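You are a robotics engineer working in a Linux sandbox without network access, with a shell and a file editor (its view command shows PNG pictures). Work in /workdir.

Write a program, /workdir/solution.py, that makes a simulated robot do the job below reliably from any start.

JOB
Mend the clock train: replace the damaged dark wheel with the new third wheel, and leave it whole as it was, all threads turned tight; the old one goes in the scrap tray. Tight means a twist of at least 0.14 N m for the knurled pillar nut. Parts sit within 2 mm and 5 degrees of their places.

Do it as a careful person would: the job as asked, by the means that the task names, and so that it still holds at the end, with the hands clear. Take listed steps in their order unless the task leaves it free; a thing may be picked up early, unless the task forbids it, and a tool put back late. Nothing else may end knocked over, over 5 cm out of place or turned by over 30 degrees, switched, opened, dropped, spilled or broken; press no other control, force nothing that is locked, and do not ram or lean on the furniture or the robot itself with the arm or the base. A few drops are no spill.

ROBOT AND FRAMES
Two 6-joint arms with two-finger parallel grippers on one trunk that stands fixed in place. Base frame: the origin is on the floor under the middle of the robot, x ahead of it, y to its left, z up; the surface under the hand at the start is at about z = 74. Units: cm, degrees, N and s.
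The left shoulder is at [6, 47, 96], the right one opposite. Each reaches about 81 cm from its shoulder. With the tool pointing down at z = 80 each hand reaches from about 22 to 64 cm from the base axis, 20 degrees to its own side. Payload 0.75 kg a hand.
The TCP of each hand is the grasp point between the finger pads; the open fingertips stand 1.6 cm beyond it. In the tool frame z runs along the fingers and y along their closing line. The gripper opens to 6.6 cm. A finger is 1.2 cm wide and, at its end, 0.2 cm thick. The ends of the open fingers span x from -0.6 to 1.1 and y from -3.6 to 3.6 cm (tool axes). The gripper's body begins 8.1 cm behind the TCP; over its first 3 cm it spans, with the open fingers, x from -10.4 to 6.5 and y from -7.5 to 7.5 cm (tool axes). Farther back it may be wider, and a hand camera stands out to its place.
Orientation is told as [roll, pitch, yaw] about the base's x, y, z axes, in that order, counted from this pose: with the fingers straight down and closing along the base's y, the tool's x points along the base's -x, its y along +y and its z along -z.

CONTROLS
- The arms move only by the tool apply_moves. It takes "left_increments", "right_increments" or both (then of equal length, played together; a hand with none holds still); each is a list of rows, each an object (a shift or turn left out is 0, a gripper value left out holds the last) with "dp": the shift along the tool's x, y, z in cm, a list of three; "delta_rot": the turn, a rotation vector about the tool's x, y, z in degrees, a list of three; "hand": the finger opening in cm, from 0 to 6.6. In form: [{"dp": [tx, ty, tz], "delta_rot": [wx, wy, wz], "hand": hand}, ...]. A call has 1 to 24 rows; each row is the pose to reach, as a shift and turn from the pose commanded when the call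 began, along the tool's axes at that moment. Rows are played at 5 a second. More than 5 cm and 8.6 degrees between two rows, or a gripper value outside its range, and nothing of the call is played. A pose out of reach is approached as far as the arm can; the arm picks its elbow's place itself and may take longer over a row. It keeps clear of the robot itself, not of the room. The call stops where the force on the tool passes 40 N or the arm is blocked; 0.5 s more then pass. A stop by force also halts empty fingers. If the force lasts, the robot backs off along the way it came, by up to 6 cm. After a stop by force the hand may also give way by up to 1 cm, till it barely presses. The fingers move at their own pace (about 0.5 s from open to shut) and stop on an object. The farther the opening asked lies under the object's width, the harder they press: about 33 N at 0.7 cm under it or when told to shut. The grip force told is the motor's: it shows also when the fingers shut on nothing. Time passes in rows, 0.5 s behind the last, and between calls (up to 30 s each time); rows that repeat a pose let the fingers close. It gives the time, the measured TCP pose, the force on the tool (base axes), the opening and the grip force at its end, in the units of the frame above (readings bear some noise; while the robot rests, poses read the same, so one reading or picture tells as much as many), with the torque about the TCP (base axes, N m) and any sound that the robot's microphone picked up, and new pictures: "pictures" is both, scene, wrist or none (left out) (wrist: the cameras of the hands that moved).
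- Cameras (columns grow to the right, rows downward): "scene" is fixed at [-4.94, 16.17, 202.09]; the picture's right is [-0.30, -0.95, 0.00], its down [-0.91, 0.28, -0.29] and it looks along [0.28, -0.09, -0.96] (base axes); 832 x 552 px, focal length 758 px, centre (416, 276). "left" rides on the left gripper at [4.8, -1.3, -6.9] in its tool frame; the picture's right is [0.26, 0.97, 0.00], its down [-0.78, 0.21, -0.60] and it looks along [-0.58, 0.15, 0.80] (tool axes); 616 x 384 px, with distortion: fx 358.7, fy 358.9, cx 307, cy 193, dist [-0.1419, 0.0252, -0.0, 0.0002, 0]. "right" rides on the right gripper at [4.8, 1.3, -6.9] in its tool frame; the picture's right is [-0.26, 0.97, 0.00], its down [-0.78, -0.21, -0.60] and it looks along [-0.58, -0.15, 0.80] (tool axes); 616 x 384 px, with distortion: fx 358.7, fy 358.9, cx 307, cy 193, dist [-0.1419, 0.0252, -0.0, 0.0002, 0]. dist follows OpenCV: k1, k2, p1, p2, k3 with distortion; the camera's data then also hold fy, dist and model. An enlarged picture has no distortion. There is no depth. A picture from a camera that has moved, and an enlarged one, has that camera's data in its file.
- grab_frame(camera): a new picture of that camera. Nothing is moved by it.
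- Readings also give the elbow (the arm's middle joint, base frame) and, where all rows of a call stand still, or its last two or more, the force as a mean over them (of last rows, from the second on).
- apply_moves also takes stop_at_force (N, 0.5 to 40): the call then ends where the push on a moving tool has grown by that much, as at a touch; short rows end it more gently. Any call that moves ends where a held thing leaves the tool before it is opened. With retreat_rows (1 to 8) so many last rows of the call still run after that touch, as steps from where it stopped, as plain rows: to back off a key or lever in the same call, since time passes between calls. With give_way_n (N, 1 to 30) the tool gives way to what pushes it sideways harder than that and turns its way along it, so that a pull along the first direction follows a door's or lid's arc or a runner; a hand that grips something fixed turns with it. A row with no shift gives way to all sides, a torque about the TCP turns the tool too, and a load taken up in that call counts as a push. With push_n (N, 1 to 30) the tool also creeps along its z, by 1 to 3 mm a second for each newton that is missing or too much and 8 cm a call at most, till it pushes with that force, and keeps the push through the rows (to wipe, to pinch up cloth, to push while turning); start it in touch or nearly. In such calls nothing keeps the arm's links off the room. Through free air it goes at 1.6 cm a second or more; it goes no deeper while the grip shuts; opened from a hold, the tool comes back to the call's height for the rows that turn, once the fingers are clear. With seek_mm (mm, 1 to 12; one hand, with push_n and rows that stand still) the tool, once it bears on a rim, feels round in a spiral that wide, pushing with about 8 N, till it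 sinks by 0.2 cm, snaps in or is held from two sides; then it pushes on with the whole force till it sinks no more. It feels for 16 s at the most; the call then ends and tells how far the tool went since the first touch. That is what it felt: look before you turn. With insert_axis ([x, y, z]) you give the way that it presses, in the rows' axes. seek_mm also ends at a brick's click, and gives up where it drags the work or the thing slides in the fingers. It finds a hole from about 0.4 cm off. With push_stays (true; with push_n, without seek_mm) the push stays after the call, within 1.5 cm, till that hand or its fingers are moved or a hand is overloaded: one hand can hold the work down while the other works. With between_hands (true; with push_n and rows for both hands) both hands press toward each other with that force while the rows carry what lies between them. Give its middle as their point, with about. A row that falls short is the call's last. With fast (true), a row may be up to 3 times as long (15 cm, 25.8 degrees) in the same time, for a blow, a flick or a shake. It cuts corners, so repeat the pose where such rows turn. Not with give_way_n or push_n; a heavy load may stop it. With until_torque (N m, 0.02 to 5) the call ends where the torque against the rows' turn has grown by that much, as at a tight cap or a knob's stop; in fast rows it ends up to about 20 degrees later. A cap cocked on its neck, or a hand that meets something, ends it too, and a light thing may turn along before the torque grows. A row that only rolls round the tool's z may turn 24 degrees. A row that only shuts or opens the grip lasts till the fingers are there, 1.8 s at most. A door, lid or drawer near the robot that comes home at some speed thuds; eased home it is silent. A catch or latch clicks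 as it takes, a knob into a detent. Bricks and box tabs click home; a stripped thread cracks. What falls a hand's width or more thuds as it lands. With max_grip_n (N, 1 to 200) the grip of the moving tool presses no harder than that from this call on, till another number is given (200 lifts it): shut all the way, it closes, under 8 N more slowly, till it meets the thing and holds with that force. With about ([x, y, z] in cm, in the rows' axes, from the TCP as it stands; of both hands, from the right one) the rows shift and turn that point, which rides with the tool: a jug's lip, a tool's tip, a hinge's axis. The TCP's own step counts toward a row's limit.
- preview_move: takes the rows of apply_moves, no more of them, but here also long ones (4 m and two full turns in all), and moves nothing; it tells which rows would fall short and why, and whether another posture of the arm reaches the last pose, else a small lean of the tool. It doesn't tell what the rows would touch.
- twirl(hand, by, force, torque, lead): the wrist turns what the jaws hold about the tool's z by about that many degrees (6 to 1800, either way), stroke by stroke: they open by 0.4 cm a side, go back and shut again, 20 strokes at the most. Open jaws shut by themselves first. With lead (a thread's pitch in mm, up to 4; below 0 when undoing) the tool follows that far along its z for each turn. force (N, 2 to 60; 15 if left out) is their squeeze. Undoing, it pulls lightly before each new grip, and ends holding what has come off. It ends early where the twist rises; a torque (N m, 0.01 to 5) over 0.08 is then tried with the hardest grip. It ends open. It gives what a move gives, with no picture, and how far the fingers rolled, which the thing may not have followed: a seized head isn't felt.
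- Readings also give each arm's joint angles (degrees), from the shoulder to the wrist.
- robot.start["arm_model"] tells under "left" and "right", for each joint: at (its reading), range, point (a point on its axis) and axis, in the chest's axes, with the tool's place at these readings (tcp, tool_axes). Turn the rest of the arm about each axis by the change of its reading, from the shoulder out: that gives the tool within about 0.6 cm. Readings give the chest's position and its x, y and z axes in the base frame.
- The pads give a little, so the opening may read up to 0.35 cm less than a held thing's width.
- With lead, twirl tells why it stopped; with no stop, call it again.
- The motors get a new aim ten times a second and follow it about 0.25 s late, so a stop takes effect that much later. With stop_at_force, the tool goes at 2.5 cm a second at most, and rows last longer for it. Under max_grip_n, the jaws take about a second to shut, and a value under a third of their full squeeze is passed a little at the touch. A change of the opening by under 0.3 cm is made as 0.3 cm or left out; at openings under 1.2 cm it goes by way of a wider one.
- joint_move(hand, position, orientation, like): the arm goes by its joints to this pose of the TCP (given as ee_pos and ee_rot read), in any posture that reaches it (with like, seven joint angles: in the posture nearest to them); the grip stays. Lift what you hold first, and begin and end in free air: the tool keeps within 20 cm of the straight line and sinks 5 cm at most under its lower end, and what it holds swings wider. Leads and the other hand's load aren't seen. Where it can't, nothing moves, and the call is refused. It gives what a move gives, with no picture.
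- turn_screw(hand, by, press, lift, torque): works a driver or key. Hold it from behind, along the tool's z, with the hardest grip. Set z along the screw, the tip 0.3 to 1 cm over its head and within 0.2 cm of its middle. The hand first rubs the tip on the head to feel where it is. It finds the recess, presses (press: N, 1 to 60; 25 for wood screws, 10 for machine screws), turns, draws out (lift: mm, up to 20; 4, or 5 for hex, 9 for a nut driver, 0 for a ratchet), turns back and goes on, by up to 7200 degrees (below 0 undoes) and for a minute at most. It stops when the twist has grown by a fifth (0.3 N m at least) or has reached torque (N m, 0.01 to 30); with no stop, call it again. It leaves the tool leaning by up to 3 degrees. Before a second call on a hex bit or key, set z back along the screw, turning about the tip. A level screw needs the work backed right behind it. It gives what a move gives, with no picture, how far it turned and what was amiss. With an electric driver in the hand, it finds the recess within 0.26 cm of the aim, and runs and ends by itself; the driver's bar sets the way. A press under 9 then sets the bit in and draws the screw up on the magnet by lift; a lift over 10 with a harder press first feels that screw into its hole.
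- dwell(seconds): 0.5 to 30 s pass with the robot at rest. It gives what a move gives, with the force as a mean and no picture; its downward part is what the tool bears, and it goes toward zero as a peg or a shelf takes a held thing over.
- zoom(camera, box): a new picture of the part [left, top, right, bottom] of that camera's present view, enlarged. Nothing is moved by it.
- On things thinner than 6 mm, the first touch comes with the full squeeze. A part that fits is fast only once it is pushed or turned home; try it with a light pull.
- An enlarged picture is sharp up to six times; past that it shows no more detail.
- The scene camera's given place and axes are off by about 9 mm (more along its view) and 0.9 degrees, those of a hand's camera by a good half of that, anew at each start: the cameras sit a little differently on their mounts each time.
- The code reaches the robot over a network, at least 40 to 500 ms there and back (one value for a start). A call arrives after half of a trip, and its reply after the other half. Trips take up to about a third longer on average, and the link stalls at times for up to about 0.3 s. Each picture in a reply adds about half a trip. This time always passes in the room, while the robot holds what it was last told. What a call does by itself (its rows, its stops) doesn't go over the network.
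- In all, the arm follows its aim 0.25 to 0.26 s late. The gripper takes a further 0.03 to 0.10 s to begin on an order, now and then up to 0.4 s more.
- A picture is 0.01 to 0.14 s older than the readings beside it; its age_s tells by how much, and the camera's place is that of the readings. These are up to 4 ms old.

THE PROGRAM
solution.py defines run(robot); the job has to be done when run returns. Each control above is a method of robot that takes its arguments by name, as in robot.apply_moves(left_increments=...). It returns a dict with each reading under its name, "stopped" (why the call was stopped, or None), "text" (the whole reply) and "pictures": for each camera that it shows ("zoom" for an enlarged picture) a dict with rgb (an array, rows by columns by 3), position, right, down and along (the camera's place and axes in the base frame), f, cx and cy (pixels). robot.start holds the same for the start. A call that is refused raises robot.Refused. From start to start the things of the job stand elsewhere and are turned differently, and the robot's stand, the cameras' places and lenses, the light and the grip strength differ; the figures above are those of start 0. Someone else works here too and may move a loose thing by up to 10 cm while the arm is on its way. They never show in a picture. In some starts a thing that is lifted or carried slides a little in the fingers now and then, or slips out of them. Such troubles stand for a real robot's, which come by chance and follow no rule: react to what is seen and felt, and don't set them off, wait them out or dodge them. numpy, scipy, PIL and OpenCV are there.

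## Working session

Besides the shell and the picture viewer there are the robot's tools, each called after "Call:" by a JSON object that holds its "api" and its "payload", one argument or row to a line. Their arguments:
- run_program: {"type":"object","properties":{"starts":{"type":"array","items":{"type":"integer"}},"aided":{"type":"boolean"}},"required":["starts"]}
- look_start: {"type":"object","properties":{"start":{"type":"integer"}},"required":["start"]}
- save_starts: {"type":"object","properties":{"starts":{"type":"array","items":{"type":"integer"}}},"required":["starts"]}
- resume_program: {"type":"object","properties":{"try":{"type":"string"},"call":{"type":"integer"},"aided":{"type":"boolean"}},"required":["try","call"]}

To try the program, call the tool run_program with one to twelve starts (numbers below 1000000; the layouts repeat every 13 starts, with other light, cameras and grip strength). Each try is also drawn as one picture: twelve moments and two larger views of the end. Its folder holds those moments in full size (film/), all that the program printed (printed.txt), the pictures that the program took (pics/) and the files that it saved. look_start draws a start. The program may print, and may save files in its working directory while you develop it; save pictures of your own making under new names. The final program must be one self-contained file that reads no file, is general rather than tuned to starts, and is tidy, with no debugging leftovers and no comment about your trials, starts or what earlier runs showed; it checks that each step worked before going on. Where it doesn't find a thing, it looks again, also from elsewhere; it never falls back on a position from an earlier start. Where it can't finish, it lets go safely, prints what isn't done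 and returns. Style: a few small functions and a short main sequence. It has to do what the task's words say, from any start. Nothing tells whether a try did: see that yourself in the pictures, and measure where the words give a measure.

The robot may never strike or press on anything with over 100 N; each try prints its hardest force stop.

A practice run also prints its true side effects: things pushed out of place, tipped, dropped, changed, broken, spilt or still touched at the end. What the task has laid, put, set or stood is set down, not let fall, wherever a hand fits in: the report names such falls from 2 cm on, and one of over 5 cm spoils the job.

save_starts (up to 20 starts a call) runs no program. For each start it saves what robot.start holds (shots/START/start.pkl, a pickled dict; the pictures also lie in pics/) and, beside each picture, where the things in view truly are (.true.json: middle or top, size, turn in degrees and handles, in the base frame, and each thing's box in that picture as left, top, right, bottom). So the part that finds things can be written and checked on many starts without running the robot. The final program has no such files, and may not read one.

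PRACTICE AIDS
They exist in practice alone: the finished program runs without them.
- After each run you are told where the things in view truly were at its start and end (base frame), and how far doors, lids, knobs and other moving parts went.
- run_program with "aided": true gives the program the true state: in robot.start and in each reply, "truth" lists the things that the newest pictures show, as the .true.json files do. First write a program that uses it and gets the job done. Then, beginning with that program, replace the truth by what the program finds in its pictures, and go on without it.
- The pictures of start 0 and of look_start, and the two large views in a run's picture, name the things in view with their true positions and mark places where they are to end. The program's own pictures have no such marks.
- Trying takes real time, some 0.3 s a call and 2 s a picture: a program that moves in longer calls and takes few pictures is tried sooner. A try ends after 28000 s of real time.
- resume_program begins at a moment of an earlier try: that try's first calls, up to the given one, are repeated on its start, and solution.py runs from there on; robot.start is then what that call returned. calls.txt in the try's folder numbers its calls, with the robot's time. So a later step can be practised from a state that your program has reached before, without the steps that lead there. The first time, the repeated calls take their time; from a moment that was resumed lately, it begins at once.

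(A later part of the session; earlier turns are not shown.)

```bash
cd /workdir && sed -n 1560,1905p solution.py
```

```text
        if efforts[index] < np.inf and relief.workable(hold[1], pose @ grasp, part, rise):
            yield hold, grasp


def lying_poses(shop, relief, part, in_tray):
    """All poses in which a part could be laid in the tray, or on free mat; and the drawbacks of each.

    No part is to go back to where it lay, no wheel is to roll against the trunk, and the nuts are to leave the
    mat beside the movement to the bridge.
    """
    bench, poses, drawbacks = shop.bench, [], []
    free = np.insert(bench.places[::6, ::6][relief.room[::6, ::6] > 1], 2, TABLE, axis=1)
    places = carry(shop.tray.pose, [UP * shop.tray.floor]) if in_tray else free
    detour = np.linalg.norm(places - part.seat[:3, 3], axis=1) / 20
    detour += ramp(np.linalg.norm((places - part.middle(part.pose))[:, :2], axis=1), 4, 2)
    if isinstance(part, Wheel):
        detour += 2 * ramp(places[:, 0], TRUNK_FRONT + 11, TRUNK_FRONT + 5)
    if isinstance(part, Nut):
        detour += 1.5 * ramp(np.abs(carry(inverse(shop.movement.pose), places)[:, 0]), 16, 11)
    for azimuth in bearing(shop.movement.pose[:3, 0]) + np.arange(0, 360, 15):
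        room = bench.read(relief.room, places[:, None] + carry(spun(azimuth), part.footprint)).min(1) + in_tray
        poses += [spun(azimuth, place) @ part.rests[0] for place in places[room > .6]]
        drawbacks += list((1 / room.clip(.6, 4) + detour)[room > .6])
    return np.reshape(poses, (-1, 4, 4)), np.array(drawbacks)


def resting_pose(shop, hand, part, grasp, holds, spare):
    """Where a hand best lays a part: on the mat, for one of the holds to take it again; without any, in the tray."""
    relief = shop.relief(part, spare)
    lying, drawbacks = lying_poses(shop, relief, part, not holds)
    takers = [(extra, other, lying @ part.grasp(half, *way)) for extra, other, *way in holds for half in (0, 180)]
    later = np.array([extra + effort(other, poses) for extra, other, poses in takers] or [0 * drawbacks])
    poses = np.concatenate([lying @ part.tipping(grasp) @ spun(half - yaw_of(grasp)) for half in (0, 180)])
    poses[:, 2, 3] += np.clip(TABLE - carry(poses @ grasp, finger_points(part.opening)[:60])[..., 2].min(1), 0, 1.7)
    efforts = effort(hand, poses @ grasp) + np.tile(drawbacks + later.min(0), 2)
    order = np.argsort(efforts)[:np.isfinite(efforts).sum()]
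    for batch in np.array_split(order, len(order) // 200 + 1):
        batch = batch[relief.clears(poses[batch] @ grasp, part.opening)]
        places = batch % max(len(lying), 1)
        clear = [relief.clears(taken[places], part.opening) & (cost[places] < later.min(0)[places] + 1.5)
                 for (_, _, taken), cost in zip(takers, later)]
        for index in batch[np.any(clear, 0)][:20] if holds else batch:
            rest = lying[index % len(lying)]
            rolled = [swung(rest, rest[:3, 3], UP * roll) for roll in {0, part.roll * spare, -part.roll * spare}]
            if relief.workable(hand, poses[index] @ grasp, part, HOVER) and (
                    not holds or all(any(grasps(relief, part, pose, holds, (0, 180))) for pose in rolled)):
                return poses[index]
    return None


def first_move(shop, part, holds, next_holds):
    """A hand and grasp, of the holds, to take a part with, and a pose to lay it in for the next holds; or None."""
    for spare in SPARES + (NO_MARGIN,) * (not part.fitted):
        relief, useless = shop.relief(part, 0 if part.fitted else min(spare, .5)), []
        for hold, grasp in grasps(relief, part, part.pose, holds, part.spins):
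            pose = None if hold in useless else resting_pose(shop, hold[1], part, grasp, next_holds, max(spare, 0))
            if pose is not None:
                return hold[1], grasp, pose
            useless.append(hold)
    return None


def drag_move(shop, part):
    """A hand, its pose with the fingertips at a part, and the way to draw that into the open; or None."""
    relief, roomy, outline = shop.relief(part, NO_MARGIN), shop.relief(part, .5), part.outline(part.pose)
    touches = sorted(((hand, pose) for hand in shop.hands for pose in part.touches()), key=lambda touch: effort(*touch))
    touches = [touch for touch in touches if relief.allows(*touch, part.drag_gap, -.5)]
    ways = [length * heading(azimuth) for length in (3, 5, 8, 12) for azimuth in range(0, 360, 20)]
    ways.sort(key=lambda way: np.linalg.norm(way) / 4 - shop.bench.read(relief.room, outline + way).clip(0, 2).min())
    for way in ways if touches else ():
        under = shop.bench.read(relief.known, np.linspace(outline, outline + way, 8))
        if under[-1].max() == 0 and np.diff(np.sum(under > part.drag_lift, 1)).max() <= 0 and any(
                grasps(roomy, part, shifted(part.pose, way), all_holds(shop, part), part.spins)):
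            for hand, pose in touches:
                shifts = way, UP * HOVER, way + UP * HOVER
                if all(relief.allows(hand, shifted(pose, shift), part.drag_gap) for shift in shifts):
                    return hand, pose, way
    return None


def tipping_arc(bridge, grasp):
    """The tool poses that set the hanging bridge on its far end and lay it over, till it lies in a grasp."""
    tip, tilts = carry(grasp, FINGERTIP), np.arange(0, 91, 10)
    sense, length = np.sign(tip[0]), abs(tip[0]) + 9.4
    return [bridge.pose @ shifted(swung(grasp, tip, (0, sense * 35 * ramp(tilt, 80, 20), 0)),
                                  length * np.array([sense * min(out - .75, 0), 0, up]))
            for tilt, (up, out, _) in zip(tilts, map(heading, tilts))]


def turning_move(shop, bridge, holds):
    """A hand, and grasps of the holds to take the bridge and to leave it, from opposite sides of the tool; or None."""
    relief, earlier = shop.relief(bridge), []
    for (_, hand, *_), grasp in grasps(relief, bridge, bridge.pose, holds, bridge.spins):
        others = [each for taker, each in earlier if taker is hand and inverse(each)[0, 3] * inverse(grasp)[0, 3] < 0]
        for first, last in [(grasp, other) for other in others] + [(other, grasp) for other in others]:
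            if all(relief.allows(hand, pose, bridge.opening) for pose in tipping_arc(bridge, last)):
                return hand, first, last
        earlier.append((hand, grasp))
    return None


def last_move(shop, hand, holds):
    """The pose in which a hand is to lay its part, and the grasp; at a pinch it is laid askew, or for any hold."""
    part, grasp = hand.part, inverse(hand.hold)
    options = [(grasp, holds, spare) for spare in SPARES]
    options += [(grasp @ swung(np.eye(4), FINGERTIP, (0, tilt, 0)), holds, 0) for tilt in (5, -5, 10, -10)]
    for grasp, takers, spare in options + [(grasp, all_holds(shop, part), 0)]:
        pose = resting_pose(shop, hand, part, grasp, takers, spare)
        if pose is not None:
            return pose, grasp
    raise Failed(f'there is no place to lay the {part.name}')


# ---------------------------------------------------------------- taking and laying down

def find_near(shop, hand, part, hover):
    """The pose of a loose part as a hand sees it from behind its pose over it, else from around that; or None."""
    place, gap, relief = part.middle(part.pose), part.opening + 2.5, shop.relief(part)
    back = shifted(hover, hover[:3, 2] * [-1, -1, 0] * part.step_back)
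    around = [swung(hover @ frame(position=(x, 0, -3)), place, UP * yaw) for x, yaw in ((0, 25), (0, -25), (3, 0))]
    around = [pose for pose in around if relief.allows(hand, pose, gap)]
    for pose in [back if relief.allows(hand, back, gap) else hover] + around:
        shop.travel(hand, pose, gap)
        seen = shop.spot(hand.unhidden(shop.look(hand)), part, place, 4)
        if seen is not None:
            return seen
    return None


def approach(shop, hand, part, grasp):
    """Brings the open fingers over a part and looks; gives the grasp as it then is, or None to plan anew."""
    planned = part.pose @ grasp
    hover = shifted(planned, UP * HOVER)
    if part.fitted or part.lodged:
        shop.come_over(hand, part, hover, part.opening)
        shop.look(hand)
        return grasp
    seen = find_near(shop, hand, part, hover)
    part.pose = shop.search(part) if seen is None else seen
    grasp = min((spun(spin) @ grasp for spin in part.spins),
                key=lambda each: np.abs(difference(part.pose @ each, planned)).sum())
    miss = difference(part.pose @ grasp, planned)
    near = seen is not None and np.linalg.norm(miss[:3]) < 3 and np.linalg.norm(miss[3:]) < 20
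    return grasp if near and shop.relief(part, NO_MARGIN).workable(hand, part.pose @ grasp, part, HOVER) else None


def close_on(hand, part, grasp):
    """Lowers the fingers round a part and shuts them; tells whether they have it."""
    goal = shifted(part.pose @ grasp, -UP * part.dig * part.fitted)
    hand.line(shifted(goal, UP * 2.5), speed=2, gap=part.opening)
    hand.line(goal, speed=1, free=False)
    hand.settle(goal, across=.12, height=.1, tries=3)
    if part.dig and not part.fitted:
        hand.line(shifted(goal, -UP * part.dig), speed=.2, free=False)
    hand.grip(0)
    if not -.32 < hand.gap - part.width < (.55 if part.lodged else .18):
        hand.grip(part.opening)
        hand.line(shifted(goal, UP * HOVER))
        if part.fitted or part.lodged:
            raise Failed(f'the fingers missed the {part.name}')
        return False
    hand.seize(part, grasp)
    return True


def take(shop, hand, part, grasp):
    """Lifts a part just clear of its place; tells whether the hand has it."""
    grasp = approach(shop, hand, part, grasp)
    if grasp is None or not close_on(hand, part, grasp):
        return False
    if part.fitted and isinstance(part, Nut):
        unscrew(shop, hand, part)
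    else:
        hand.line(shifted(hand.pose, UP * 1.5), speed=.5)
    if part.fitted and isinstance(part, Wheel):
        shop.lift(hand, part.lift - 1.5)
    part.fitted = part.lodged = part.doubtful = False
    return True


def sink(hand, goal, heights, push=3.):
    """Goes down toward a pose, height by height, till the tool bears on something; tells whether it did."""
    hand.line(shifted(goal, UP * heights[0]), speed=1, free=False)
    unloaded = hand.force[2]
    for height in heights[1:]:
        hand.line(shifted(goal, UP * height), speed=.3, free=False)
        if hand.force[2] - unloaded > push:
            return True
    return False


def let_go(shop, hand, part, pose, *gaps):
    """Opens the fingers, gap by gap, so that a part that starts to roll comes to rest between them; then lifts them."""
    part.pose, hand.part = pose, None
    hand.relax()
    for gap in gaps:
        hand.play([hand.aim] * 4, gap)
    shop.lift(hand, HOVER)


def place_is_free(shop, view, part, pose):
    """Whether a view shows the tray, or bare mat, where a part is to lie."""
    tray = shop.tray
    if tray.holds(part.middle(pose)):
        return refine(shop.masked(view, tray), tray.shape, tray.pose, tray.pose, [.3] * 3 + [1] * 3).support > .75
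    return view.share(part.outline(pose), 'mat') > .85


def lay(shop, hand, holds):
    """Sets the held part down on the mat, for one of the holds to take it again; without any, in the tray."""
    part = hand.part
    for last_try in (False, False, True):
        pose, grasp = last_move(shop, hand, holds)
        shop.travel(hand, shifted(pose @ grasp, UP * HOVER))
        if place_is_free(shop, hand.unhidden(shop.look(hand)), part, pose) or last_try:
            break
        shop.review([shop.tray] + shop.loose_parts())
    sink(hand, pose @ grasp, np.r_[.7, .15:-.9:-.25])
    let_go(shop, hand, part, shop.grounded(part, pose, UP), part.width + .6, max(part.opening, 3))
    seen = shop.spot(hand.unhidden(shop.look(hand)), part, part.middle(part.pose), 4)
    part.pose = part.pose if seen is None else seen


def slide(hand, touch, way):
    """Presses the shut fingertips on a part's top, and draws it along the table."""
    if sink(hand, touch, np.r_[1.2:-1.3:-.25], 4):
        pressing = hand.aim - hand.lag.mean(0)
        path = hand.straight(hand.pose_at(pressing), shifted(hand.pose_at(pressing), way), pressing) or []
        hand.follow([pressing] + path, speed=.4, free=False)


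def hoist(hand, wheel, touch, way):
    """Pinches the top of a lying wheel's rim, lifts it aside, sets it on the rim and lets it tip back."""
    way = way + (carry(wheel.pose, UP * DISCS[wheel.key][1]) - carry(touch, FINGERTIP)) * [2, 2, 0]
    hand.line(touch, speed=.4, free=False)
    hand.grip(0)
    for shift in (0, way):
        hand.line(shifted(touch, shift + UP * (wheel.drag_lift + .5)), speed=1)
    sink(hand, shifted(touch, way), np.r_[1.2:-.6:-.25])
    hand.relax()
    for gap in (1.2, 3):
        hand.play([hand.aim] * 4, gap)


def drag(shop, part, hand, touch, way):
    """Draws a part away with the fingertips, if it still lies where it did, and looks where it has got to."""
    place, seen = part.middle(part.pose), find_near(shop, hand, part, shifted(touch, UP * HOVER))
    part.pose = shop.search(part) if seen is None else seen
    if np.linalg.norm(part.middle(part.pose) - place) > 2:
        return
    touch = min(part.touches(), key=lambda each: np.abs(difference(each, touch)).sum())
    shop.travel(hand, shifted(touch, UP * HOVER), part.drag_gap)
    hand.line(shifted(touch, UP * 1.5), speed=1.5)
    hand.settle(shifted(touch, UP * 1.2), across=.12)
    if isinstance(part, Wheel):
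        hoist(hand, part, touch, way)
    else:
        slide(hand, touch, way)
    part.pose = shifted(part.pose, carry(hand.pose - touch, FINGERTIP) * [1, 1, 0])
    shop.lift(hand, HOVER)
    shop.review([part])


def make_room(shop, part):
    """Draws a part that lies too tight to be gripped into the open, or else moves the nearest nut out of its way."""
    move = None if part.lodged else drag_move(shop, part)
    if move:
        return drag(shop, part, *move)
    outline = part.outline(part.pose)
    nuts = [(np.linalg.norm(outline - nut.middle(nut.pose), axis=1).min(), nut) for nut in shop.loose_parts()
            if isinstance(nut, Nut) and not isinstance(part, Nut)]
    distance, nut = min(nuts, key=lambda each: each[0], default=(np.inf, None))
    if distance > 6:
        raise Failed(f'the {part.name} lies out of reach')
    return bring(shop, nut, fitting_holds(shop, nut))


def straighten(shop, wheel):
    """Takes a wheel that leans in its hole by the top, and sets it upright."""
    holds = [(0, hand, lean, 5.1) for hand in shop.hands for lean in (0, 15, 30)]
    hold, grasp = next(grasps(shop.relief(wheel), wheel, wheel.pose, holds, wheel.spins), (None, None))
    if hold and close_on(hold[1], wheel, approach(shop, hold[1], wheel, grasp)):
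        hold[1].line(wheel.seat @ inverse(hold[1].hold), speed=.3, free=False)
        let_go(shop, hold[1], wheel, wheel.seat, wheel.opening)


def bring(shop, part, next_holds):
    """Lays a part on the mat so that one of the next holds can take it; without any, in the tray."""
    for _ in range(6):
        move = first_move(shop, part, (fitting_holds if part.fitted else all_holds)(shop, part), next_holds)
        if move is None and part.fitted:
            raise Failed(f'there is no place to lay the {part.name}')
        if move is None:
            make_room(shop, part)
        elif take(shop, move[0], part, move[1]):
            hand, grasp, pose = move
            shop.travel(hand, shifted(pose @ grasp, UP * HOVER))
            hand.gauge(shop.look(hand))
            return lay(shop, hand, next_holds)
    raise Failed(f'the {part.name} could not be picked up')


def turn_over(shop, bridge):
    """Lifts the bridge by one end, so loosely that it swings down; sets it on its other end and lays it over."""
    holds = [(0, hand, 0, end) for hand in shop.hands for end in (-6.5, 6.5)]
    hand, first, last = turning_move(shop, bridge, holds) or (None,) * 3
    if hand is None:
        return bring(shop, bridge, holds)
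    shop.travel(hand, shifted(bridge.pose @ first, UP * HOVER), bridge.opening)
    shop.look(hand)
    if close_on(hand, bridge, first):
        top, *arc, end = tipping_arc(bridge, last)
        hand.grip(hand.gap - .1)
        shop.lift(hand, 17)
        hand.hold = swung(hand.hold, FINGERTIP, (0, -90 * np.sign(hand.hold[0, 3]), 0))
        shop.travel(hand, shifted(top, UP * 2))
        hand.hold = inverse(last)
        path = [hand.joints_for(pose, hand.joints) for pose in (top, *arc)]
        hand.follow(path, speed=1, free=False, gap=bridge.width - .3)
        sink(hand, end, np.r_[.7, .15:-.9:-.25])
        let_go(shop, hand, bridge, bridge.pose, bridge.opening)
    return shop.review([bridge])


def fetch(shop, part):
    """Takes a loose part in a hold in which it can be fitted, if need be after laying it elsewhere; gives the hand."""
    holds = fitting_holds(shop, part)
    for count in range(7):
        options = (option for spare in SPARES[1:] + (NO_MARGIN,) * (count > 0)
                   for option in grasps(shop.relief(part, spare), part, part.pose, holds, part.spins))
        hold, grasp = next(options, (None, None))
        if hold is None:
            bring(shop, part, holds)
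        elif take(shop, hold[1], part, grasp):
            shop.lift(hold[1], HOVER - 1.5)
            hold[1].gauge(shop.look(hold[1]))
            return hold[1]
    raise Failed(f'the {part.name} could not be picked up')


# ---------------------------------------------------------------- fitting

PECKS = [(0, 0), (0, 0), (.12, 0), (-.12, 0), (0, .12), (0, -.12), (.22, .1), (-.22, -.1), (.22, -.1), (-.22, .1)]


def line_up(shop, hand, seat, across):
```

```bash
cd /workdir && sed -n 2120,2233p solution.py; awk '$2>380 && $2<720' runs/069_start233/calls.txt | tr '\n' ';' | cut -c1-5000
```

```text
# ---------------------------------------------------------------- the job

def list_parts(shop):
    """Lists the movement's parts from the top down, and looks for the new wheel."""
    movement = shop.movement
    new = Wheel('new wheel', 'third', movement)
    shop.parts = [Nut('first pillar nut', PILLARS[0], movement, (PILLARS[0], 0, NUT_SEAT)),
                  Nut('second pillar nut', PILLARS[1], movement, (PILLARS[1], 0, NUT_SEAT)),
                  Bridge('train bridge', 'bridge', movement, (0, 0, BRIDGE_SEAT)),
                  Wheel('escape wheel', 'escape', movement), Wheel('damaged wheel', 'third', movement, worn=True),
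                  new, Wheel('centre wheel', 'centre', movement)]
    new.fitted, new.pose = False, None
    new.pose = shop.search(new)


def take_out(shop, part):
    bring(shop, part, fitting_holds(shop, part))


def scrap(shop, part):
    """Lays a part in the tray and looks whether it is there."""
    bring(shop, part, [])
    shop.review([shop.tray, part])
    part.doubtful = not shop.tray.holds(part.middle(part.pose))


def steps_left(parts):
    """What remains to be done: all that lies over the lowest part that is amiss comes out, and is fitted anew."""
    amiss = [rank for rank, part in enumerate(parts) if part.doubtful or not (part.fitted or part.worn)]
    upper = parts[:max(amiss, default=-1) + 1]
    out = [part for part in upper if part.lodged]
    out += [part for part in upper[:-1] if (part.fitted or part.doubtful) and not part.lodged]
    steps = [(turn_over, part) for part in upper if part.flipped]
    steps += [(scrap if part.worn else take_out, part) for part in out]
    return steps + [(fit, part) for part in upper[::-1] if not part.worn]


def free_hand(shop):
    """Lets the hand that is at work lay down what it holds, or open and lift clear."""
    hand = shop.busy
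    if hand and not hand.part and hand.gap < 3:
        hand.grip(max(hand.gap + 1, 2))
    if hand:
        hand.line(shop.raised(hand, hand.pose, 86), speed=1.5, free=False)
    if hand and hand.part:
        lay(shop, hand, all_holds(shop, hand.part))


def find_again(shop, part):
    """Looks for what a stray part may have hit, then for the part. If it lies nowhere, it may be on its seat."""
    part.fitted, part.lodged, part.astray, part.doubtful = False, False, True, True
    shop.review([other for other in shop.loose_parts() if other is not part])
    try:
        part.pose = shop.search(part)
    except Failed:
        seen = shop.search_movement(part) if isinstance(part, Wheel) else None
        part.fitted, part.lodged, part.pose = (True, False, part.seated) if seen is None else (False, True, seen)


def attempt(shop, step, part):
    """Does a step; where that fails, frees the hand and finds the part again."""
    try:
        step(shop, part)
    except Failed as trouble:
        print(f'Trying again: {trouble}.')
        with contextlib.suppress(Lost):
            free_hand(shop)
        if isinstance(trouble, Lost) or part.doubtful or not part.fitted:
            find_again(shop, part)
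        part.doubtful = True


def check_train(shop):
    """While the bridge is off, seeks the wheels that are gone from the movement and straightens those that lean."""
    for _ in range(6) if all(isinstance(part, Wheel) for part in shop.parts if part.fitted) else ():
        view = shop.close_up(shop.overview(), carry(shop.movement.pose, UP * BRIDGE_SEAT))
        seen = [(wheel, *wheel.standing_pose([view])) for wheel in shop.parts if wheel.fitted]
        gone = [wheel for wheel, _, clarity in seen if clarity < .6 and not wheel.doubtful]
        leaning = [(wheel, pose) for wheel, pose, clarity in seen if clarity > .6 and angle(pose[:3, 2], UP) > 3.5]
        if gone:
            find_again(shop, gone[0])
        elif leaning:
            wheel, wheel.pose = min(leaning, key=lambda each: each[1][2, 2])
            attempt(shop, straighten, wheel)
            wheel.pose = wheel.seat if wheel.fitted else wheel.pose
        else:
            return


def mend(shop):
    """Does step after step, as the state of the parts demands."""
    tried = []
    while steps := steps_left(shop.parts):
        tried.append(steps[0])
        if tried.count(steps[0]) > 8:
            raise Failed('a step fails again and again')
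        attempt(shop, *steps[0])
        check_train(shop)


def run(robot):
    shop = Workshop(robot)
    try:
        shop.survey()
        list_parts(shop)
        mend(shop)
        shop.park()
    except (Failed, robot.Refused) as trouble:
        undone = [f'{step.__name__.replace("_", " ")} the {part.name}' for step, part in steps_left(shop.parts)]
        print(f'Stopped: {trouble}. Not done: {", ".join(undone) or ("park the hand" if shop.parts else "all")}.')
        with contextlib.suppress(Failed, robot.Refused):
            free_hand(shop)
            shop.park()
192 383.7 s apply_moves;193 385.4 s apply_moves;194 385.6 s grab_frame;195 393.8 s zoom;196 400.6 s apply_moves;197 403.1 s apply_moves;198 403.3 s grab_frame;199 405.2 s apply_moves;200 406.7 s apply_moves;201 407.6 s apply_moves;202 408.5 s apply_moves;203 409.8 s apply_moves;204 411.5 s apply_moves;205 417.0 s apply_moves;206 419.7 s apply_moves;207 419.9 s grab_frame;208 422.1 s apply_moves;209 422.3 s grab_frame;210 424.1 s apply_moves;211 425.7 s apply_moves;212 427.1 s apply_moves;213 428.0 s apply_moves;214 429.7 s apply_moves;215 431.4 s apply_moves;216 433.1 s apply_moves;217 433.3 s grab_frame;218 436.1 s apply_moves;219 436.3 s grab_frame;220 439.6 s apply_moves;221 439.8 s grab_frame;222 443.5 s apply_moves;223 443.7 s grab_frame;224 446.7 s apply_moves;225 446.9 s grab_frame;226 451.5 s apply_moves;227 451.6 s grab_frame;228 460.1 s zoom;229 465.7 s apply_moves;230 465.9 s grab_frame;231 473.1 s apply_moves;232 478.4 s apply_moves;233 478.5 s grab_frame;234 482.4 s apply_moves;235 482.6 s grab_frame;236 485.4 s apply_moves;237 485.6 s grab_frame;238 489.2 s apply_moves;239 490.5 s apply_moves;240 491.4 s apply_moves;241 492.3 s apply_moves;242 493.6 s apply_moves;243 495.8 s apply_moves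;244 501.3 s apply_moves;245 504.4 s apply_moves;246 504.5 s grab_frame;247 504.8 s zoom;248 505.2 s zoom;249 505.6 s zoom;250 506.4 s zoom;251 507.3 s zoom;252 508.2 s grab_frame;253 515.3 s zoom;254 516.6 s grab_frame;255 516.9 s zoom;256 521.6 s apply_moves;257 521.8 s grab_frame;258 528.8 s apply_moves;259 534.1 s apply_moves;260 534.3 s grab_frame;261 538.1 s apply_moves;262 538.3 s grab_frame;263 541.0 s apply_moves;264 541.2 s grab_frame;265 544.8 s apply_moves;266 546.1 s apply_moves;267 547.0 s apply_moves;268 547.9 s apply_moves;269 548.8 s apply_moves;270 549.7 s apply_moves;271 551.0 s apply_moves;272 553.0 s apply_moves;273 558.6 s apply_moves;274 561.7 s apply_moves;275 561.8 s grab_frame;276 562.1 s zoom;277 562.5 s zoom;278 562.8 s zoom;279 563.6 s zoom;280 564.5 s zoom;281 565.3 s grab_frame;282 572.0 s zoom;283 573.2 s grab_frame;284 573.5 s zoom;285 579.9 s apply_moves;286 583.1 s apply_moves;287 583.3 s grab_frame;288 587.2 s apply_moves;289 587.4 s grab_frame;290 590.1 s apply_moves;291 590.3 s grab_frame;292 594.0 s apply_moves;293 595.3 s apply_moves;294 596.2 s apply_moves;295 597.5 s apply_moves;296 599.6 s apply_moves;297 605.1 s apply_moves;298 608.2 s apply_moves;299 608.4 s grab_frame;300 608.7 s zoom;301 609.0 s zoom;302 609.4 s zoom;303 610.4 s zoom;304 611.4 s zoom;305 612.3 s grab_frame;306 619.1 s zoom;307 620.4 s grab_frame;308 620.6 s zoom;309 625.4 s apply_moves;310 625.5 s grab_frame;311 632.8 s apply_moves;312 638.0 s apply_moves;313 638.2 s grab_frame;314 642.1 s apply_moves;315 642.3 s grab_frame;316 645.1 s apply_moves;317 645.3 s grab_frame;318 649.0 s apply_moves;319 650.3 s apply_moves;320 651.2 s apply_moves;321 652.5 s apply_moves;322 654.5 s apply_moves;323 660.1 s apply_moves;324 663.2 s apply_moves;325 663.3 s grab_frame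;326 663.6 s zoom;327 664.0 s zoom;328 664.4 s zoom;329 665.3 s zoom;330 666.4 s zoom;331 667.3 s grab_frame;332 674.9 s zoom;333 676.1 s grab_frame;334 676.4 s zoom;335 681.1 s apply_moves;336 681.3 s grab_frame;337 688.5 s apply_moves;338 693.8 s apply_moves;339 694.0 s grab_frame;340 697.9 s apply_moves;341 698.0 s grab_frame;342 700.9 s apply_moves;343 701.1 s grab_frame;344 704.6 s apply_moves;345 705.9 s apply_moves;346 706.8 s apply_moves;347 708.0 s apply_moves;348 710.1 s apply_moves;349 715.7 s apply_moves;350 718.8 s apply_moves;351 718.9 s grab_frame;352 719.2 s zoom;353 719.6 s zoom;
```

```bash
cd /workdir && cat > dev/sheet_range.py <<'EOF'
import sys, glob, os
from PIL import Image, ImageDraw
run, lo, hi, out = sys.argv[1], int(sys.argv[2]), int(sys.argv[3]), sys.argv[4]
step = int(sys.argv[5]) if len(sys.argv) > 5 else 1
fs = sorted(glob.glob(f'{run}/pics/*.png'), key=lambda f: int(os.path.basename(f).split('_')[0]))
fs = [f for f in fs if lo <= int(os.path.basename(f).split('_')[0]) <= hi][::step]
w, h, n = 400, 250, 4
im = Image.new('RGB', (w * n, h * ((len(fs) + n - 1) // n)))
for i, f in enumerate(fs):
    t = Image.open(f).convert('RGB'); t.thumbnail((w, h))
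    ImageDraw.Draw(t).text((3, 3), os.path.basename(f), fill=(255, 255, 0))
    im.paste(t, (i % n * w, i // n * h))
im.save(out); print(len(fs), im.size)
EOF
python3 dev/sheet_range.py runs/069_start233 190 257 /tmp/s233.png
```

```text
20 (1600, 1250)
```

View /tmp/s233.png

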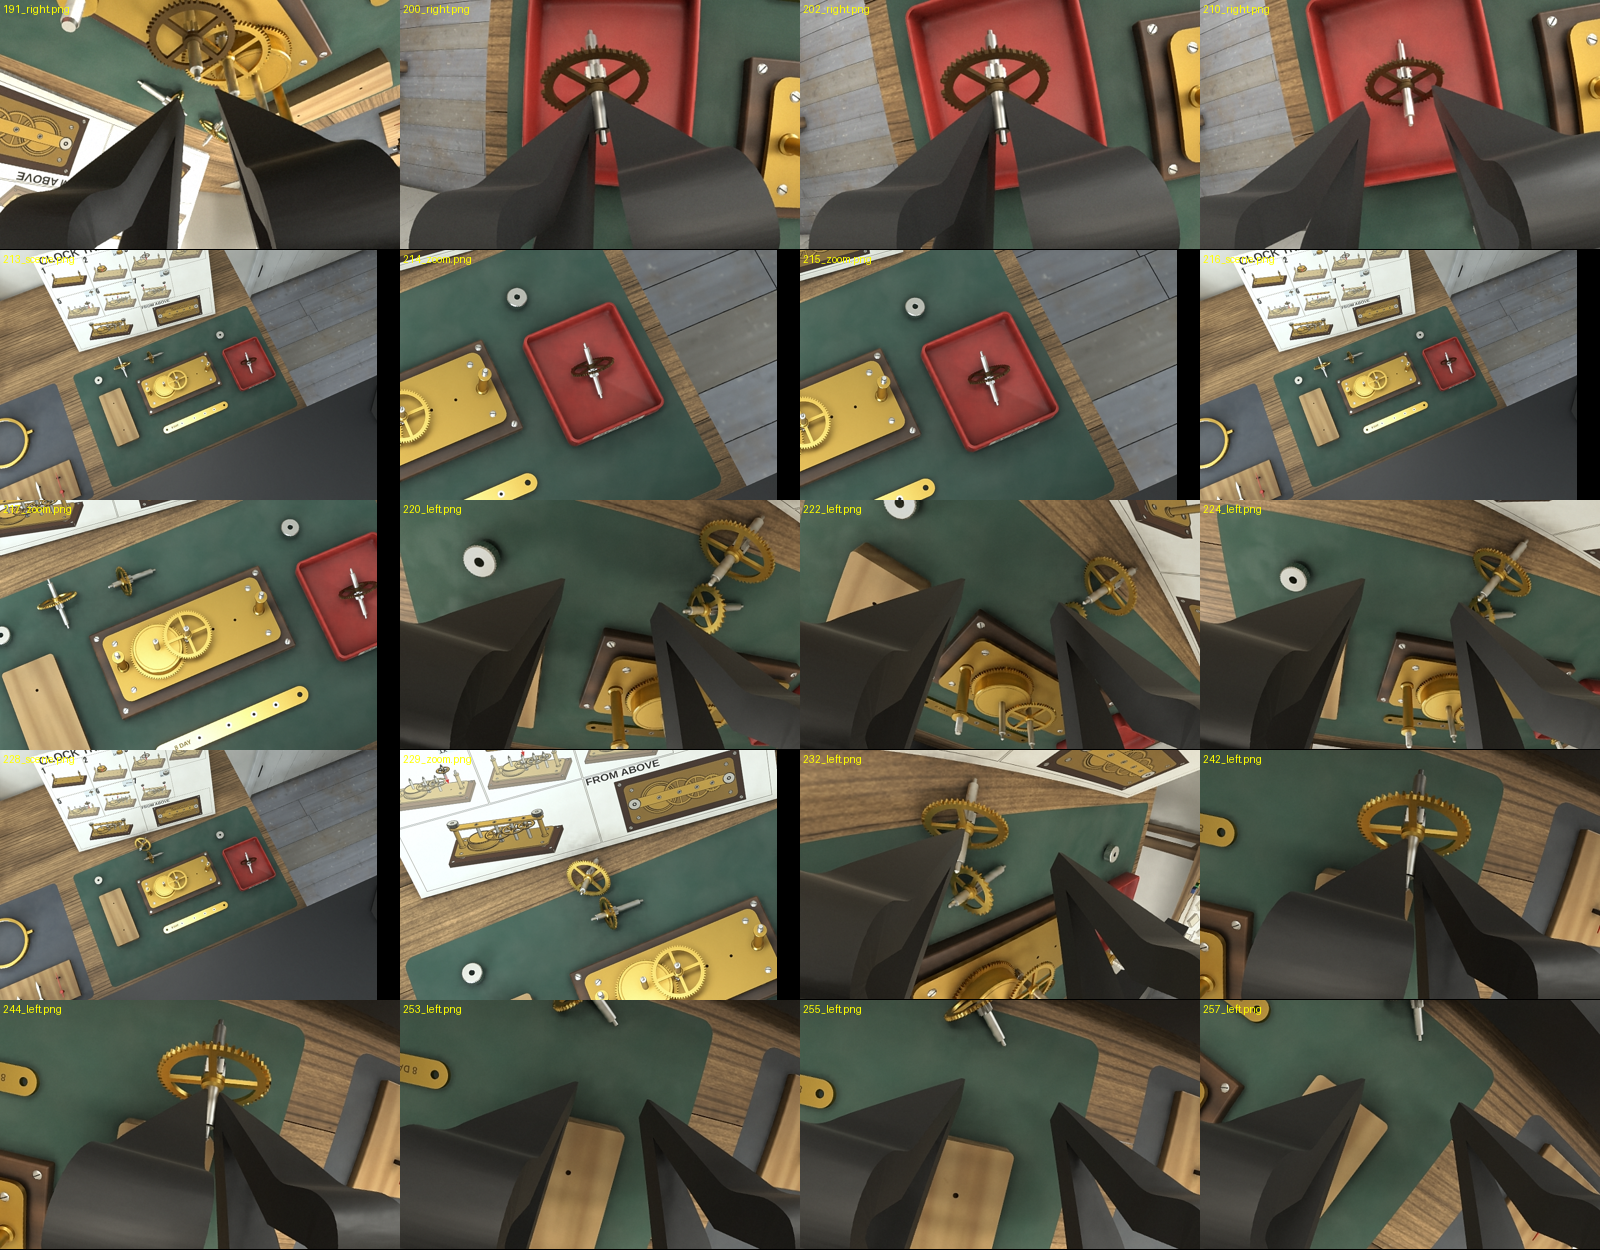

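```bash
cd /workdir && sed -n 553,906p solution.py
```

```text
TRUNK_FRONT, TRUNK_TOP, LINK_RADIUS = 18.8, 86., 6.5


class Chain:
    """An arm's kinematics, from the model that the robot gives."""

    def __init__(self, start, side):
        model = start['arm_model'][side]
        chest = frame(np.array(start['chest axes']).T, start['chest position'])
        self.at, self.limits = (np.array(model[key], float)[MOVING_JOINTS] for key in ('at', 'range'))
        self.points = carry(chest, model['point'])[MOVING_JOINTS]
        self.axes = np.array([unit(chest[:3, :3] @ model['axis'][j]) for j in MOVING_JOINTS])
        self.tool = chest @ frame(Rotation.from_matrix(np.array(model['tool_axes']).T).as_matrix(), model['tcp'])
        self.shoulder = self.points[1]
        self.arm_length = sum(np.linalg.norm(self.points[b] - self.points[a]) for a, b in ((1, 2), (2, 4)))
        self.hand_length = np.linalg.norm(self.tool[:3, 3] - self.points[4])

    def skeleton(self, joints):
        """The tool's pose, and the places and axes of the joints."""
        pose, points, axes = np.eye(4), [], []
        for point, axis, rotation in zip(self.points, self.axes, turn(self.axes * (joints - self.at)[:, None])):
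            points.append(carry(pose, point))
            axes.append(pose[:3, :3] @ axis)
            pose = pose @ frame(rotation, point - rotation @ point)
        return pose @ self.tool, points, axes

    def forward(self, joints):
        """The tool's pose, and its change (as nudged takes it) for a degree of each joint."""
        pose, points, axes = self.skeleton(joints)
        return pose, np.c_[np.radians(np.cross(axes, pose[:3, 3] - points)), axes].T

    def slack(self, pose):
        """How much farther the arm could stretch toward the wrist's place."""
        wrist = pose[..., :3, 3] - self.hand_length * pose[..., :3, 2]
        return self.arm_length - np.linalg.norm(wrist - self.shoulder, axis=-1)

    def usual_joints(self, goal):
        """A first guess of the joint angles for a pose."""
        outward = bearing(goal[:3, 3] - self.hand_length * goal[:3, 2] - self.shoulder)
        sense = np.sign(self.axes[0, 2])
        return np.array([sense * outward, 25, 60, 0, 85, wrap(sense * (outward - yaw_of(goal)))])

    def solve(self, goal, joints):
        """Joint angles near the given ones that reach the goal, or None."""
        if self.slack(goal) < .02:
            return None
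        joints = np.array(joints, float)
        for _ in range(25):
            pose, slopes = self.forward(joints)
            miss = difference(goal, pose)
            if np.abs(miss).max() < 1e-3:
                joints[5] = wrap(joints[5])
                inside = np.all((joints > self.limits[:, 0] + 3) & (joints < self.limits[:, 1] - 3))
                return joints if inside else None
            step = np.linalg.solve(slopes.T @ slopes + 1e-7 * np.eye(6), slopes.T @ miss)
            joints += step * min(1, 25 / np.abs(step).max())
            joints[2] = max(joints[2], 3)
        return None


class Hand:
    """One arm with its gripper and camera.

    The readings are off, so their error is learnt from pictures of the movement: joint offsets, a shift
    of the base, and a rest that holds only near the last picture. The joints stick, so each is aimed beyond
    its goal by the lag that it has shown in that direction.
    """
    ERROR_SPREAD = np.r_[1.5, 1.5, 1.5, 3, 3, 3, 1.8, 1.8, .5, .07, .07, .07, .25, .25, .25]

    def __init__(self, robot, side):
        self.robot, self.side = robot, side
        self.chain = Chain(robot.start, side)
        self.error, self.error_doubt = np.zeros(15), np.diag(self.ERROR_SPREAD ** 2)
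        self.lag = np.array([[-.29, -1.9, -1.05, -.1, -.08, -.25], [.29, -.45, -.12, .1, .08, .25]])
        self.take(robot.start)
        self.aim = None
        self.last_sight = self.reading
        self.mount = inverse(self.reading) @ View(robot.start['pictures'][side]).pose
        self.gains = np.ones(3)
        self.home = tool_pose(self.chain.shoulder + (38, 0, 13), 0, 0)
        self.part, self.hold = None, None

    def take(self, reply):
        value = {key[len(self.side) + 1:]: item for key, item in reply.items() if key.startswith(self.side + '_')}
        self.reply = reply
        self.reading = frame(Rotation.from_euler('xyz', value['ee_rot'], degrees=True).as_matrix() @ TOOL_DOWN,
                             value['ee_pos'])
        self.gap, self.force = value['finger_gap'], np.array(value['wrist_force'])
        joints = np.array(value['joint angles'])[MOVING_JOINTS]
        finer = self.chain.solve(self.reading, joints)
        self.joints = joints if finer is None or np.abs(finer - joints).max() > 1 else finer

    def error_map(self, joints):
        return np.c_[self.chain.forward(joints)[1], np.eye(6)[:, :3], np.eye(6)]

    @property
    def pose(self):
        """Where the tool truly is."""
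        return nudged(self.reading, self.error_map(self.joints) @ self.error)

    def pose_at(self, joints):
        return nudged(self.chain.forward(joints)[0], self.error_map(joints) @ self.error)

    def clear_of_trunk(self, joints, gap, spare=0.):
        points = carry(self.chain.forward(joints)[0], np.vstack([finger_points(round(gap, 1)), GRIPPER_BODY]))
        return not np.any((points[:, 0] < TRUNK_FRONT + spare) & (points[:, 2] < TRUNK_TOP))

    def hides(self, pose, eye, points):
        """The share of some points that the arm hides from an eye, with the tool at a pose."""
        joints = self.chain.skeleton(self.joints_for(pose))[1][1:] + [pose[:3, 3]]
        links = np.vstack(np.linspace(joints[:-1], joints[1:], 8)) - eye
        along = np.maximum(links @ unit(points - eye).T, 0)
        return np.mean(np.min(np.sum(links ** 2, 1)[:, None] - along ** 2, 0) < LINK_RADIUS ** 2)

    def lowest_points(self):
        """Points on the fingers and their load, in the tool's frame."""
        return np.vstack([finger_points(round(self.gap, 1))] + ([self.load.points] if self.part else []))

    @property
    def load(self):
        """The shape of the part that is held, in the tool's frame."""
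        return self.part.shape(carry(inverse(self.hold), self.mount[:3, 3]), UP).moved(self.hold)

    def joints_for(self, goal, near=None):
        """The joint readings at which the tool is truly at the goal, or None."""
        joints = self.chain.usual_joints(goal) if near is None else near
        for _ in range(3 if near is None else 2):
            if joints is not None:
                joints = self.chain.solve(nudged(goal, -self.error_map(joints) @ self.error), joints)
        return joints

    def doubt_here(self):
        """Lets the local part of the error fade with the way gone since the last picture."""
        gone = difference(self.reading, self.last_sight)
        keep = np.r_[np.ones(9), np.full(6, .9 * np.exp(-np.linalg.norm(gone / [8, 8, 8, 30, 30, 30])))]
        self.error = self.error * keep
        self.error_doubt = self.error_doubt * np.outer(keep, keep) + np.diag((1 - keep ** 2) * self.ERROR_SPREAD ** 2)
        self.last_sight = self.reading
        slopes = self.error_map(self.joints)
        return slopes @ self.error_doubt @ slopes.T

    def learn(self, change, doubt):
        """Takes in that the tool was seen at nudged(self.pose, change)."""
        slopes = self.error_map(self.joints)
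        gain = self.error_doubt @ slopes.T @ np.linalg.inv(slopes @ self.error_doubt @ slopes.T + doubt)
        self.error = self.error + gain @ change
        self.error_doubt = self.error_doubt - gain @ slopes @ self.error_doubt

    def jump(self, pose):
        """Goes to a pose as read, which makes the commanded pose known."""
        angles = Rotation.from_matrix(pose[:3, :3] @ TOOL_DOWN).as_euler('xyz', degrees=True)
        like = np.insert(self.joints, 2, 0).tolist()
        self.take(self.robot.joint_move(hand=self.side, position=pose[:3, 3].tolist(), orientation=angles.tolist(),
                                        like=like))
        self.aim = self.chain.solve(pose, self.joints)

    def stay(self):
        """Makes the commanded pose known again, as one that leaves the joints where they are."""
        self.jump(self.chain.forward(self.joints + self.lag.mean(0))[0])

    def play(self, aims, gap=None, fast=False, **options):
        """Commands a row for each set of joint angles, more where the step is long; tells whether all were played."""
        rows, start = [], self.aim
        for aim in aims:
            count = self.rows_between(start, aim, *((13, 25.4) if fast else (4.6, 8.2)))
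            rows += list(np.linspace(start, aim, count + 1)[1:])
            start = aim
        for first in range(0, len(rows), 24):
            back = inverse(self.chain.forward(self.aim)[0])
            steps = [back @ self.chain.forward(row)[0] for row in rows[first:first + 24]]
            increments = [{'dp': step[:3, 3].tolist(), 'delta_rot': turn_of(step[:3, :3]).tolist(),
                           **({} if gap is None else {'hand': float(gap)})} for step in steps]
            self.take(self.robot.apply_moves(**{self.side + '_increments': increments}, fast=fast, **options))
            self.aim, stopped = rows[first:first + 24][-1], self.reply['stopped']
            if stopped or 'push_n' in options:
                self.stay()
            if self.part and gap is None and self.gap < self.part.width - .4:
                part, self.part = self.part, None
                raise Lost(f'the {part.name} slipped out of the fingers')
            if stopped:
                return False
        return True

    def rows_between(self, start, end, shift, swing):
        """How many rows it takes from one set of joint angles to another, by at most so much a row."""
        poses = [self.chain.forward(q)[0] for q in np.linspace(start, end, int(np.abs(end - start).max() / 30) + 2)]
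        steps = np.array([difference(b, a) for a, b in zip(poses, poses[1:])])
        size = np.max(np.linalg.norm(steps.reshape(-1, 2, 3), axis=2) / [shift, swing])
        return max(1, int(np.ceil(size * len(steps) * (1 if len(steps) == 1 and size <= 1 else 1.06))))

    def aim_at(self, joints, before):
        """What to command to get from one set of joint angles to another."""
        return joints + self.lag.mean(0) + np.clip((joints - before) / .03, -1, 1) * (self.lag[1] - self.lag[0]) / 2

    def note_lag(self, before, ways):
        """Learns from the joints that were to move in free air, each up (1) or down (-1)."""
        for j in np.flatnonzero(ways):
            edge = int(ways[j] > 0)
            change = self.aim[j] - self.joints[j] - self.lag[edge, j]
            if (self.joints[j] - before[j]) * ways[j] > .1 or change * ways[j] > 0 or j > 2:
                self.lag[edge, j] += .25 * np.clip(change, -.6, .6)
                self.lag[1 - edge, j] += (.25 if j > 2 else .1) * np.clip(change, -.6, .6)

    def aims_along(self, path, least=0.):
        """What to command for a path of joint angles; a joint that moves by less than least in all is left slack."""
        return [self.aim_at(b, np.where(np.ptp(path, axis=0) > least, a, b)) for a, b in zip(path, path[1:])]

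    def follow(self, path, speed=4., free=True, **options):
        """Goes through a list of joint angles, by speed cm a row."""
        rows = [self.joints]
        for joints in path:
            count = self.rows_between(rows[-1], joints, speed, min(7.5, 4 * speed))
            rows += list(np.linspace(rows[-1], joints, count + 1)[1:])
        aims = self.aims_along(rows)
        done = self.play(aims + aims[-1:], **options)
        if free and done and np.abs(self.joints - path[-1]).max() > 3.5:
            self.stay()
            done = self.play([self.aim_at(path[-1], self.joints)] * 2)
        if free and (not done or np.abs(self.joints - path[-1]).max() > 5):
            self.stay()
            raise Failed(f'the {self.side} arm was held up on its way')
        if free:
            last_leg = path[-1] - ([rows[0]] + list(path))[-2]
            self.note_lag(rows[0], np.sign(last_leg) * (np.abs(last_leg) > .3))
        return done

    def straight(self, start, goal, joints):
        """The joint angles along the straight way between two true poses, or None."""
        way, path = difference(goal, start), [joints]
        count = int(max(np.linalg.norm(way[:3]) / 3, np.linalg.norm(way[3:]) / 8)) + 1
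        for share in np.arange(1, count + 1) / count:
            path.append(self.joints_for(nudged(start, way * share), path[-1]))
            if path[-1] is None:
                return None
        return path[1:]

    def line(self, goal, **options):
        """Goes straight to a true pose."""
        path = self.straight(self.pose, goal, self.joints)
        if path is None:
            raise Failed(f'a place is out of the {self.side} arm\'s reach')
        return self.follow(path, **options)

    def slopes_at(self, point):
        """How a point of the tool shifts, and how the tool turns, for a degree of each joint."""
        pose, slopes = self.chain.forward(self.joints)
        slopes[:3] += np.radians(np.cross(slopes[3:].T, pose[:3, :3] @ point)).T
        return slopes

    def settle(self, goal, point=FINGERTIP, across=.07, height=.12, twist=1.5, tries=5):
        """Brings a point of the tool to its place in the goal pose; the wrist takes up what the arm cannot."""
        target = carry(goal, point)
        for _ in range(tries):
            pose = self.pose
            miss = np.r_[target - carry(pose, point), difference(goal, pose)[3:]]
            if np.linalg.norm(miss[:2]) < across and abs(miss[2]) < height and np.linalg.norm(miss[3:]) < twist:
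                return True
            step = self.best_step(self.slopes_at(point), miss, np.r_[across / 3, across / 3, height, [twist / 2] * 3])
            before = self.joints
            if not self.play([self.aim_at(before + step, before)]):
                return False
            self.note_lag(before, np.sign(step))
        return False

    @staticmethod
    def best_step(slopes, miss, tolerance):
        """The joint step that best cancels a miss, leaving out the joints that would have too little to do."""
        least, used = np.array([.15, .15, .25, 0, 0, .3]), np.ones(6, bool)
        while True:
            step = np.zeros(6)
            step[used] = np.linalg.lstsq(slopes[:, used] / tolerance[:, None], miss / tolerance, rcond=None)[0]
            idle = used & (np.abs(step) < least)
            if not idle.any():
                return step
            used[np.argmax(np.where(idle, 1 - np.abs(step) / (least + 1e-9), -1))] = False

    def relax(self):
        """Stops pressing on what the tool touches."""
        self.play([self.joints + self.lag.mean(0)])

    def grip(self, gap):
        self.play([self.aim] * 2, gap)

    def seize(self, part, grasp):
        """Notes that the fingers have shut on a part, which they were to take with a grasp."""
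        slide = difference(inverse(self.pose) @ part.pose, inverse(grasp)) * [1, 0, 1, 0, 1, 0]
        self.part, self.hold = part, nudged(inverse(grasp), slide)

    def picture(self):
        view = View(self.robot.grab_frame(camera=self.side)['pictures'][self.side], self.gains)
        view.pose = self.pose @ self.mount
        return view

    def unhidden(self, view):
        """A picture of this hand less what the fingers and their load hide."""
        shape = fingers_shape(self.gap) + self.load if self.part else fingers_shape(self.gap)
        return view.without(shape.moved(self.pose))

    def find_mount(self, latest):
        """Finds how the camera sits, from the open fingers in its first and its latest picture."""
        views = [View(self.robot.start['pictures'][self.side], self.gains), latest]
        shape, given = fingers_shape(self.gap), self.mount
        trials = []
        for depth in np.arange(-1.5, 1.6, .3):
            points = carry(inverse(shifted(given, given[:3, 2] * depth)), shape.points)
            for view in views:
                slide, score = best_slide(view, shape, view.pixels(points), 64, 3)
                trials.append((score, given[:3, 2] * depth - given[:3, :2] @ slide / view.f * points[0, 2]))
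        terms = [(view, shape, lambda x: carry(inverse(nudged(given, x)), shape.points)) for view in views]
        fits = [Fit(terms, [.6] * 3 + [.35] * 3, np.r_[shift, 0, 0, 0], (16, 10, 5, 3, 3))
                for _, shift in sorted(trials, key=lambda trial: -trial[0])[:4]]
        best = max(fits, key=lambda fit: fit.support)
        if best.support > .6:
            self.mount = nudged(given, best.x)
        return best.support > .6

    def sight(self, view, shape):
        """Corrects the tool's place, and the view's, from a picture of a shape that stands in the room."""
        spread = np.sqrt(np.diag(self.doubt_here())) + [.08, .08, .08, .3, .3, .3]
        pose, seen = self.pose, self.unhidden(view)
        terms = [(seen, shape, lambda x: carry(inverse(nudged(pose, x) @ self.mount), shape.points))]
        fits = [Fit(terms, spread, reaches=(8, 5, 3, 3))]
        lost = spread[3:].max() > 1.5
        if lost or fits[0].support < .5:
            for yaw in (-7, -3.5, 0, 3.5, 7) if lost else (0,):
                turned = swung(pose, shape.points.mean(0), UP * yaw)
                pixels = seen.pixels(terms[0][2](difference(turned, pose)))
                slide, _ = best_slide(seen, shape, pixels, 130 if lost else 40, 4)
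                camera = turned @ self.mount
                swing = camera[:3, :2] @ np.degrees([slide[1], -slide[0]]) / view.f
                start = difference(swung(turned, camera[:3, 3], swing), pose)
                fits.append(Fit(terms, spread + [.2, .2, .2, .7, .7, .7], start, (20, 12, 8, 5, 3, 3)))
        fit = max(fits, key=lambda each: each.merit)
        if fit.support < (.55 if lost else .4) or fit.count < (120 if lost else 20):
            return False
        self.learn(fit.x, fit.doubt + np.diag([.01, .01, .01, .03, .03, .03]) ** 2)
        view.pose = self.pose @ self.mount
        return True

    def gauge(self, view):
        """Measures how the held part sits between the pads, if a view shows it well enough."""
        seen = self.part.seen_in(self, view, self.pose @ self.hold)
        if seen is not None:
            self.hold = inverse(self.pose) @ seen

    def feel(self, point, place):
        """Corrects the tool's place from the fingers having shut on something fixed, midway between them."""
        self.doubt_here()
        across = np.r_[self.pose[:3, 1], 0, 0, 0]
        miss = (place - carry(self.pose, point)) @ across[:3]
        self.learn(miss * across, 1e3 * (np.eye(6) - np.outer(across, across)) + .06 ** 2 * np.eye(6))


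# ---------------------------------------------------------------- the things and the table
```

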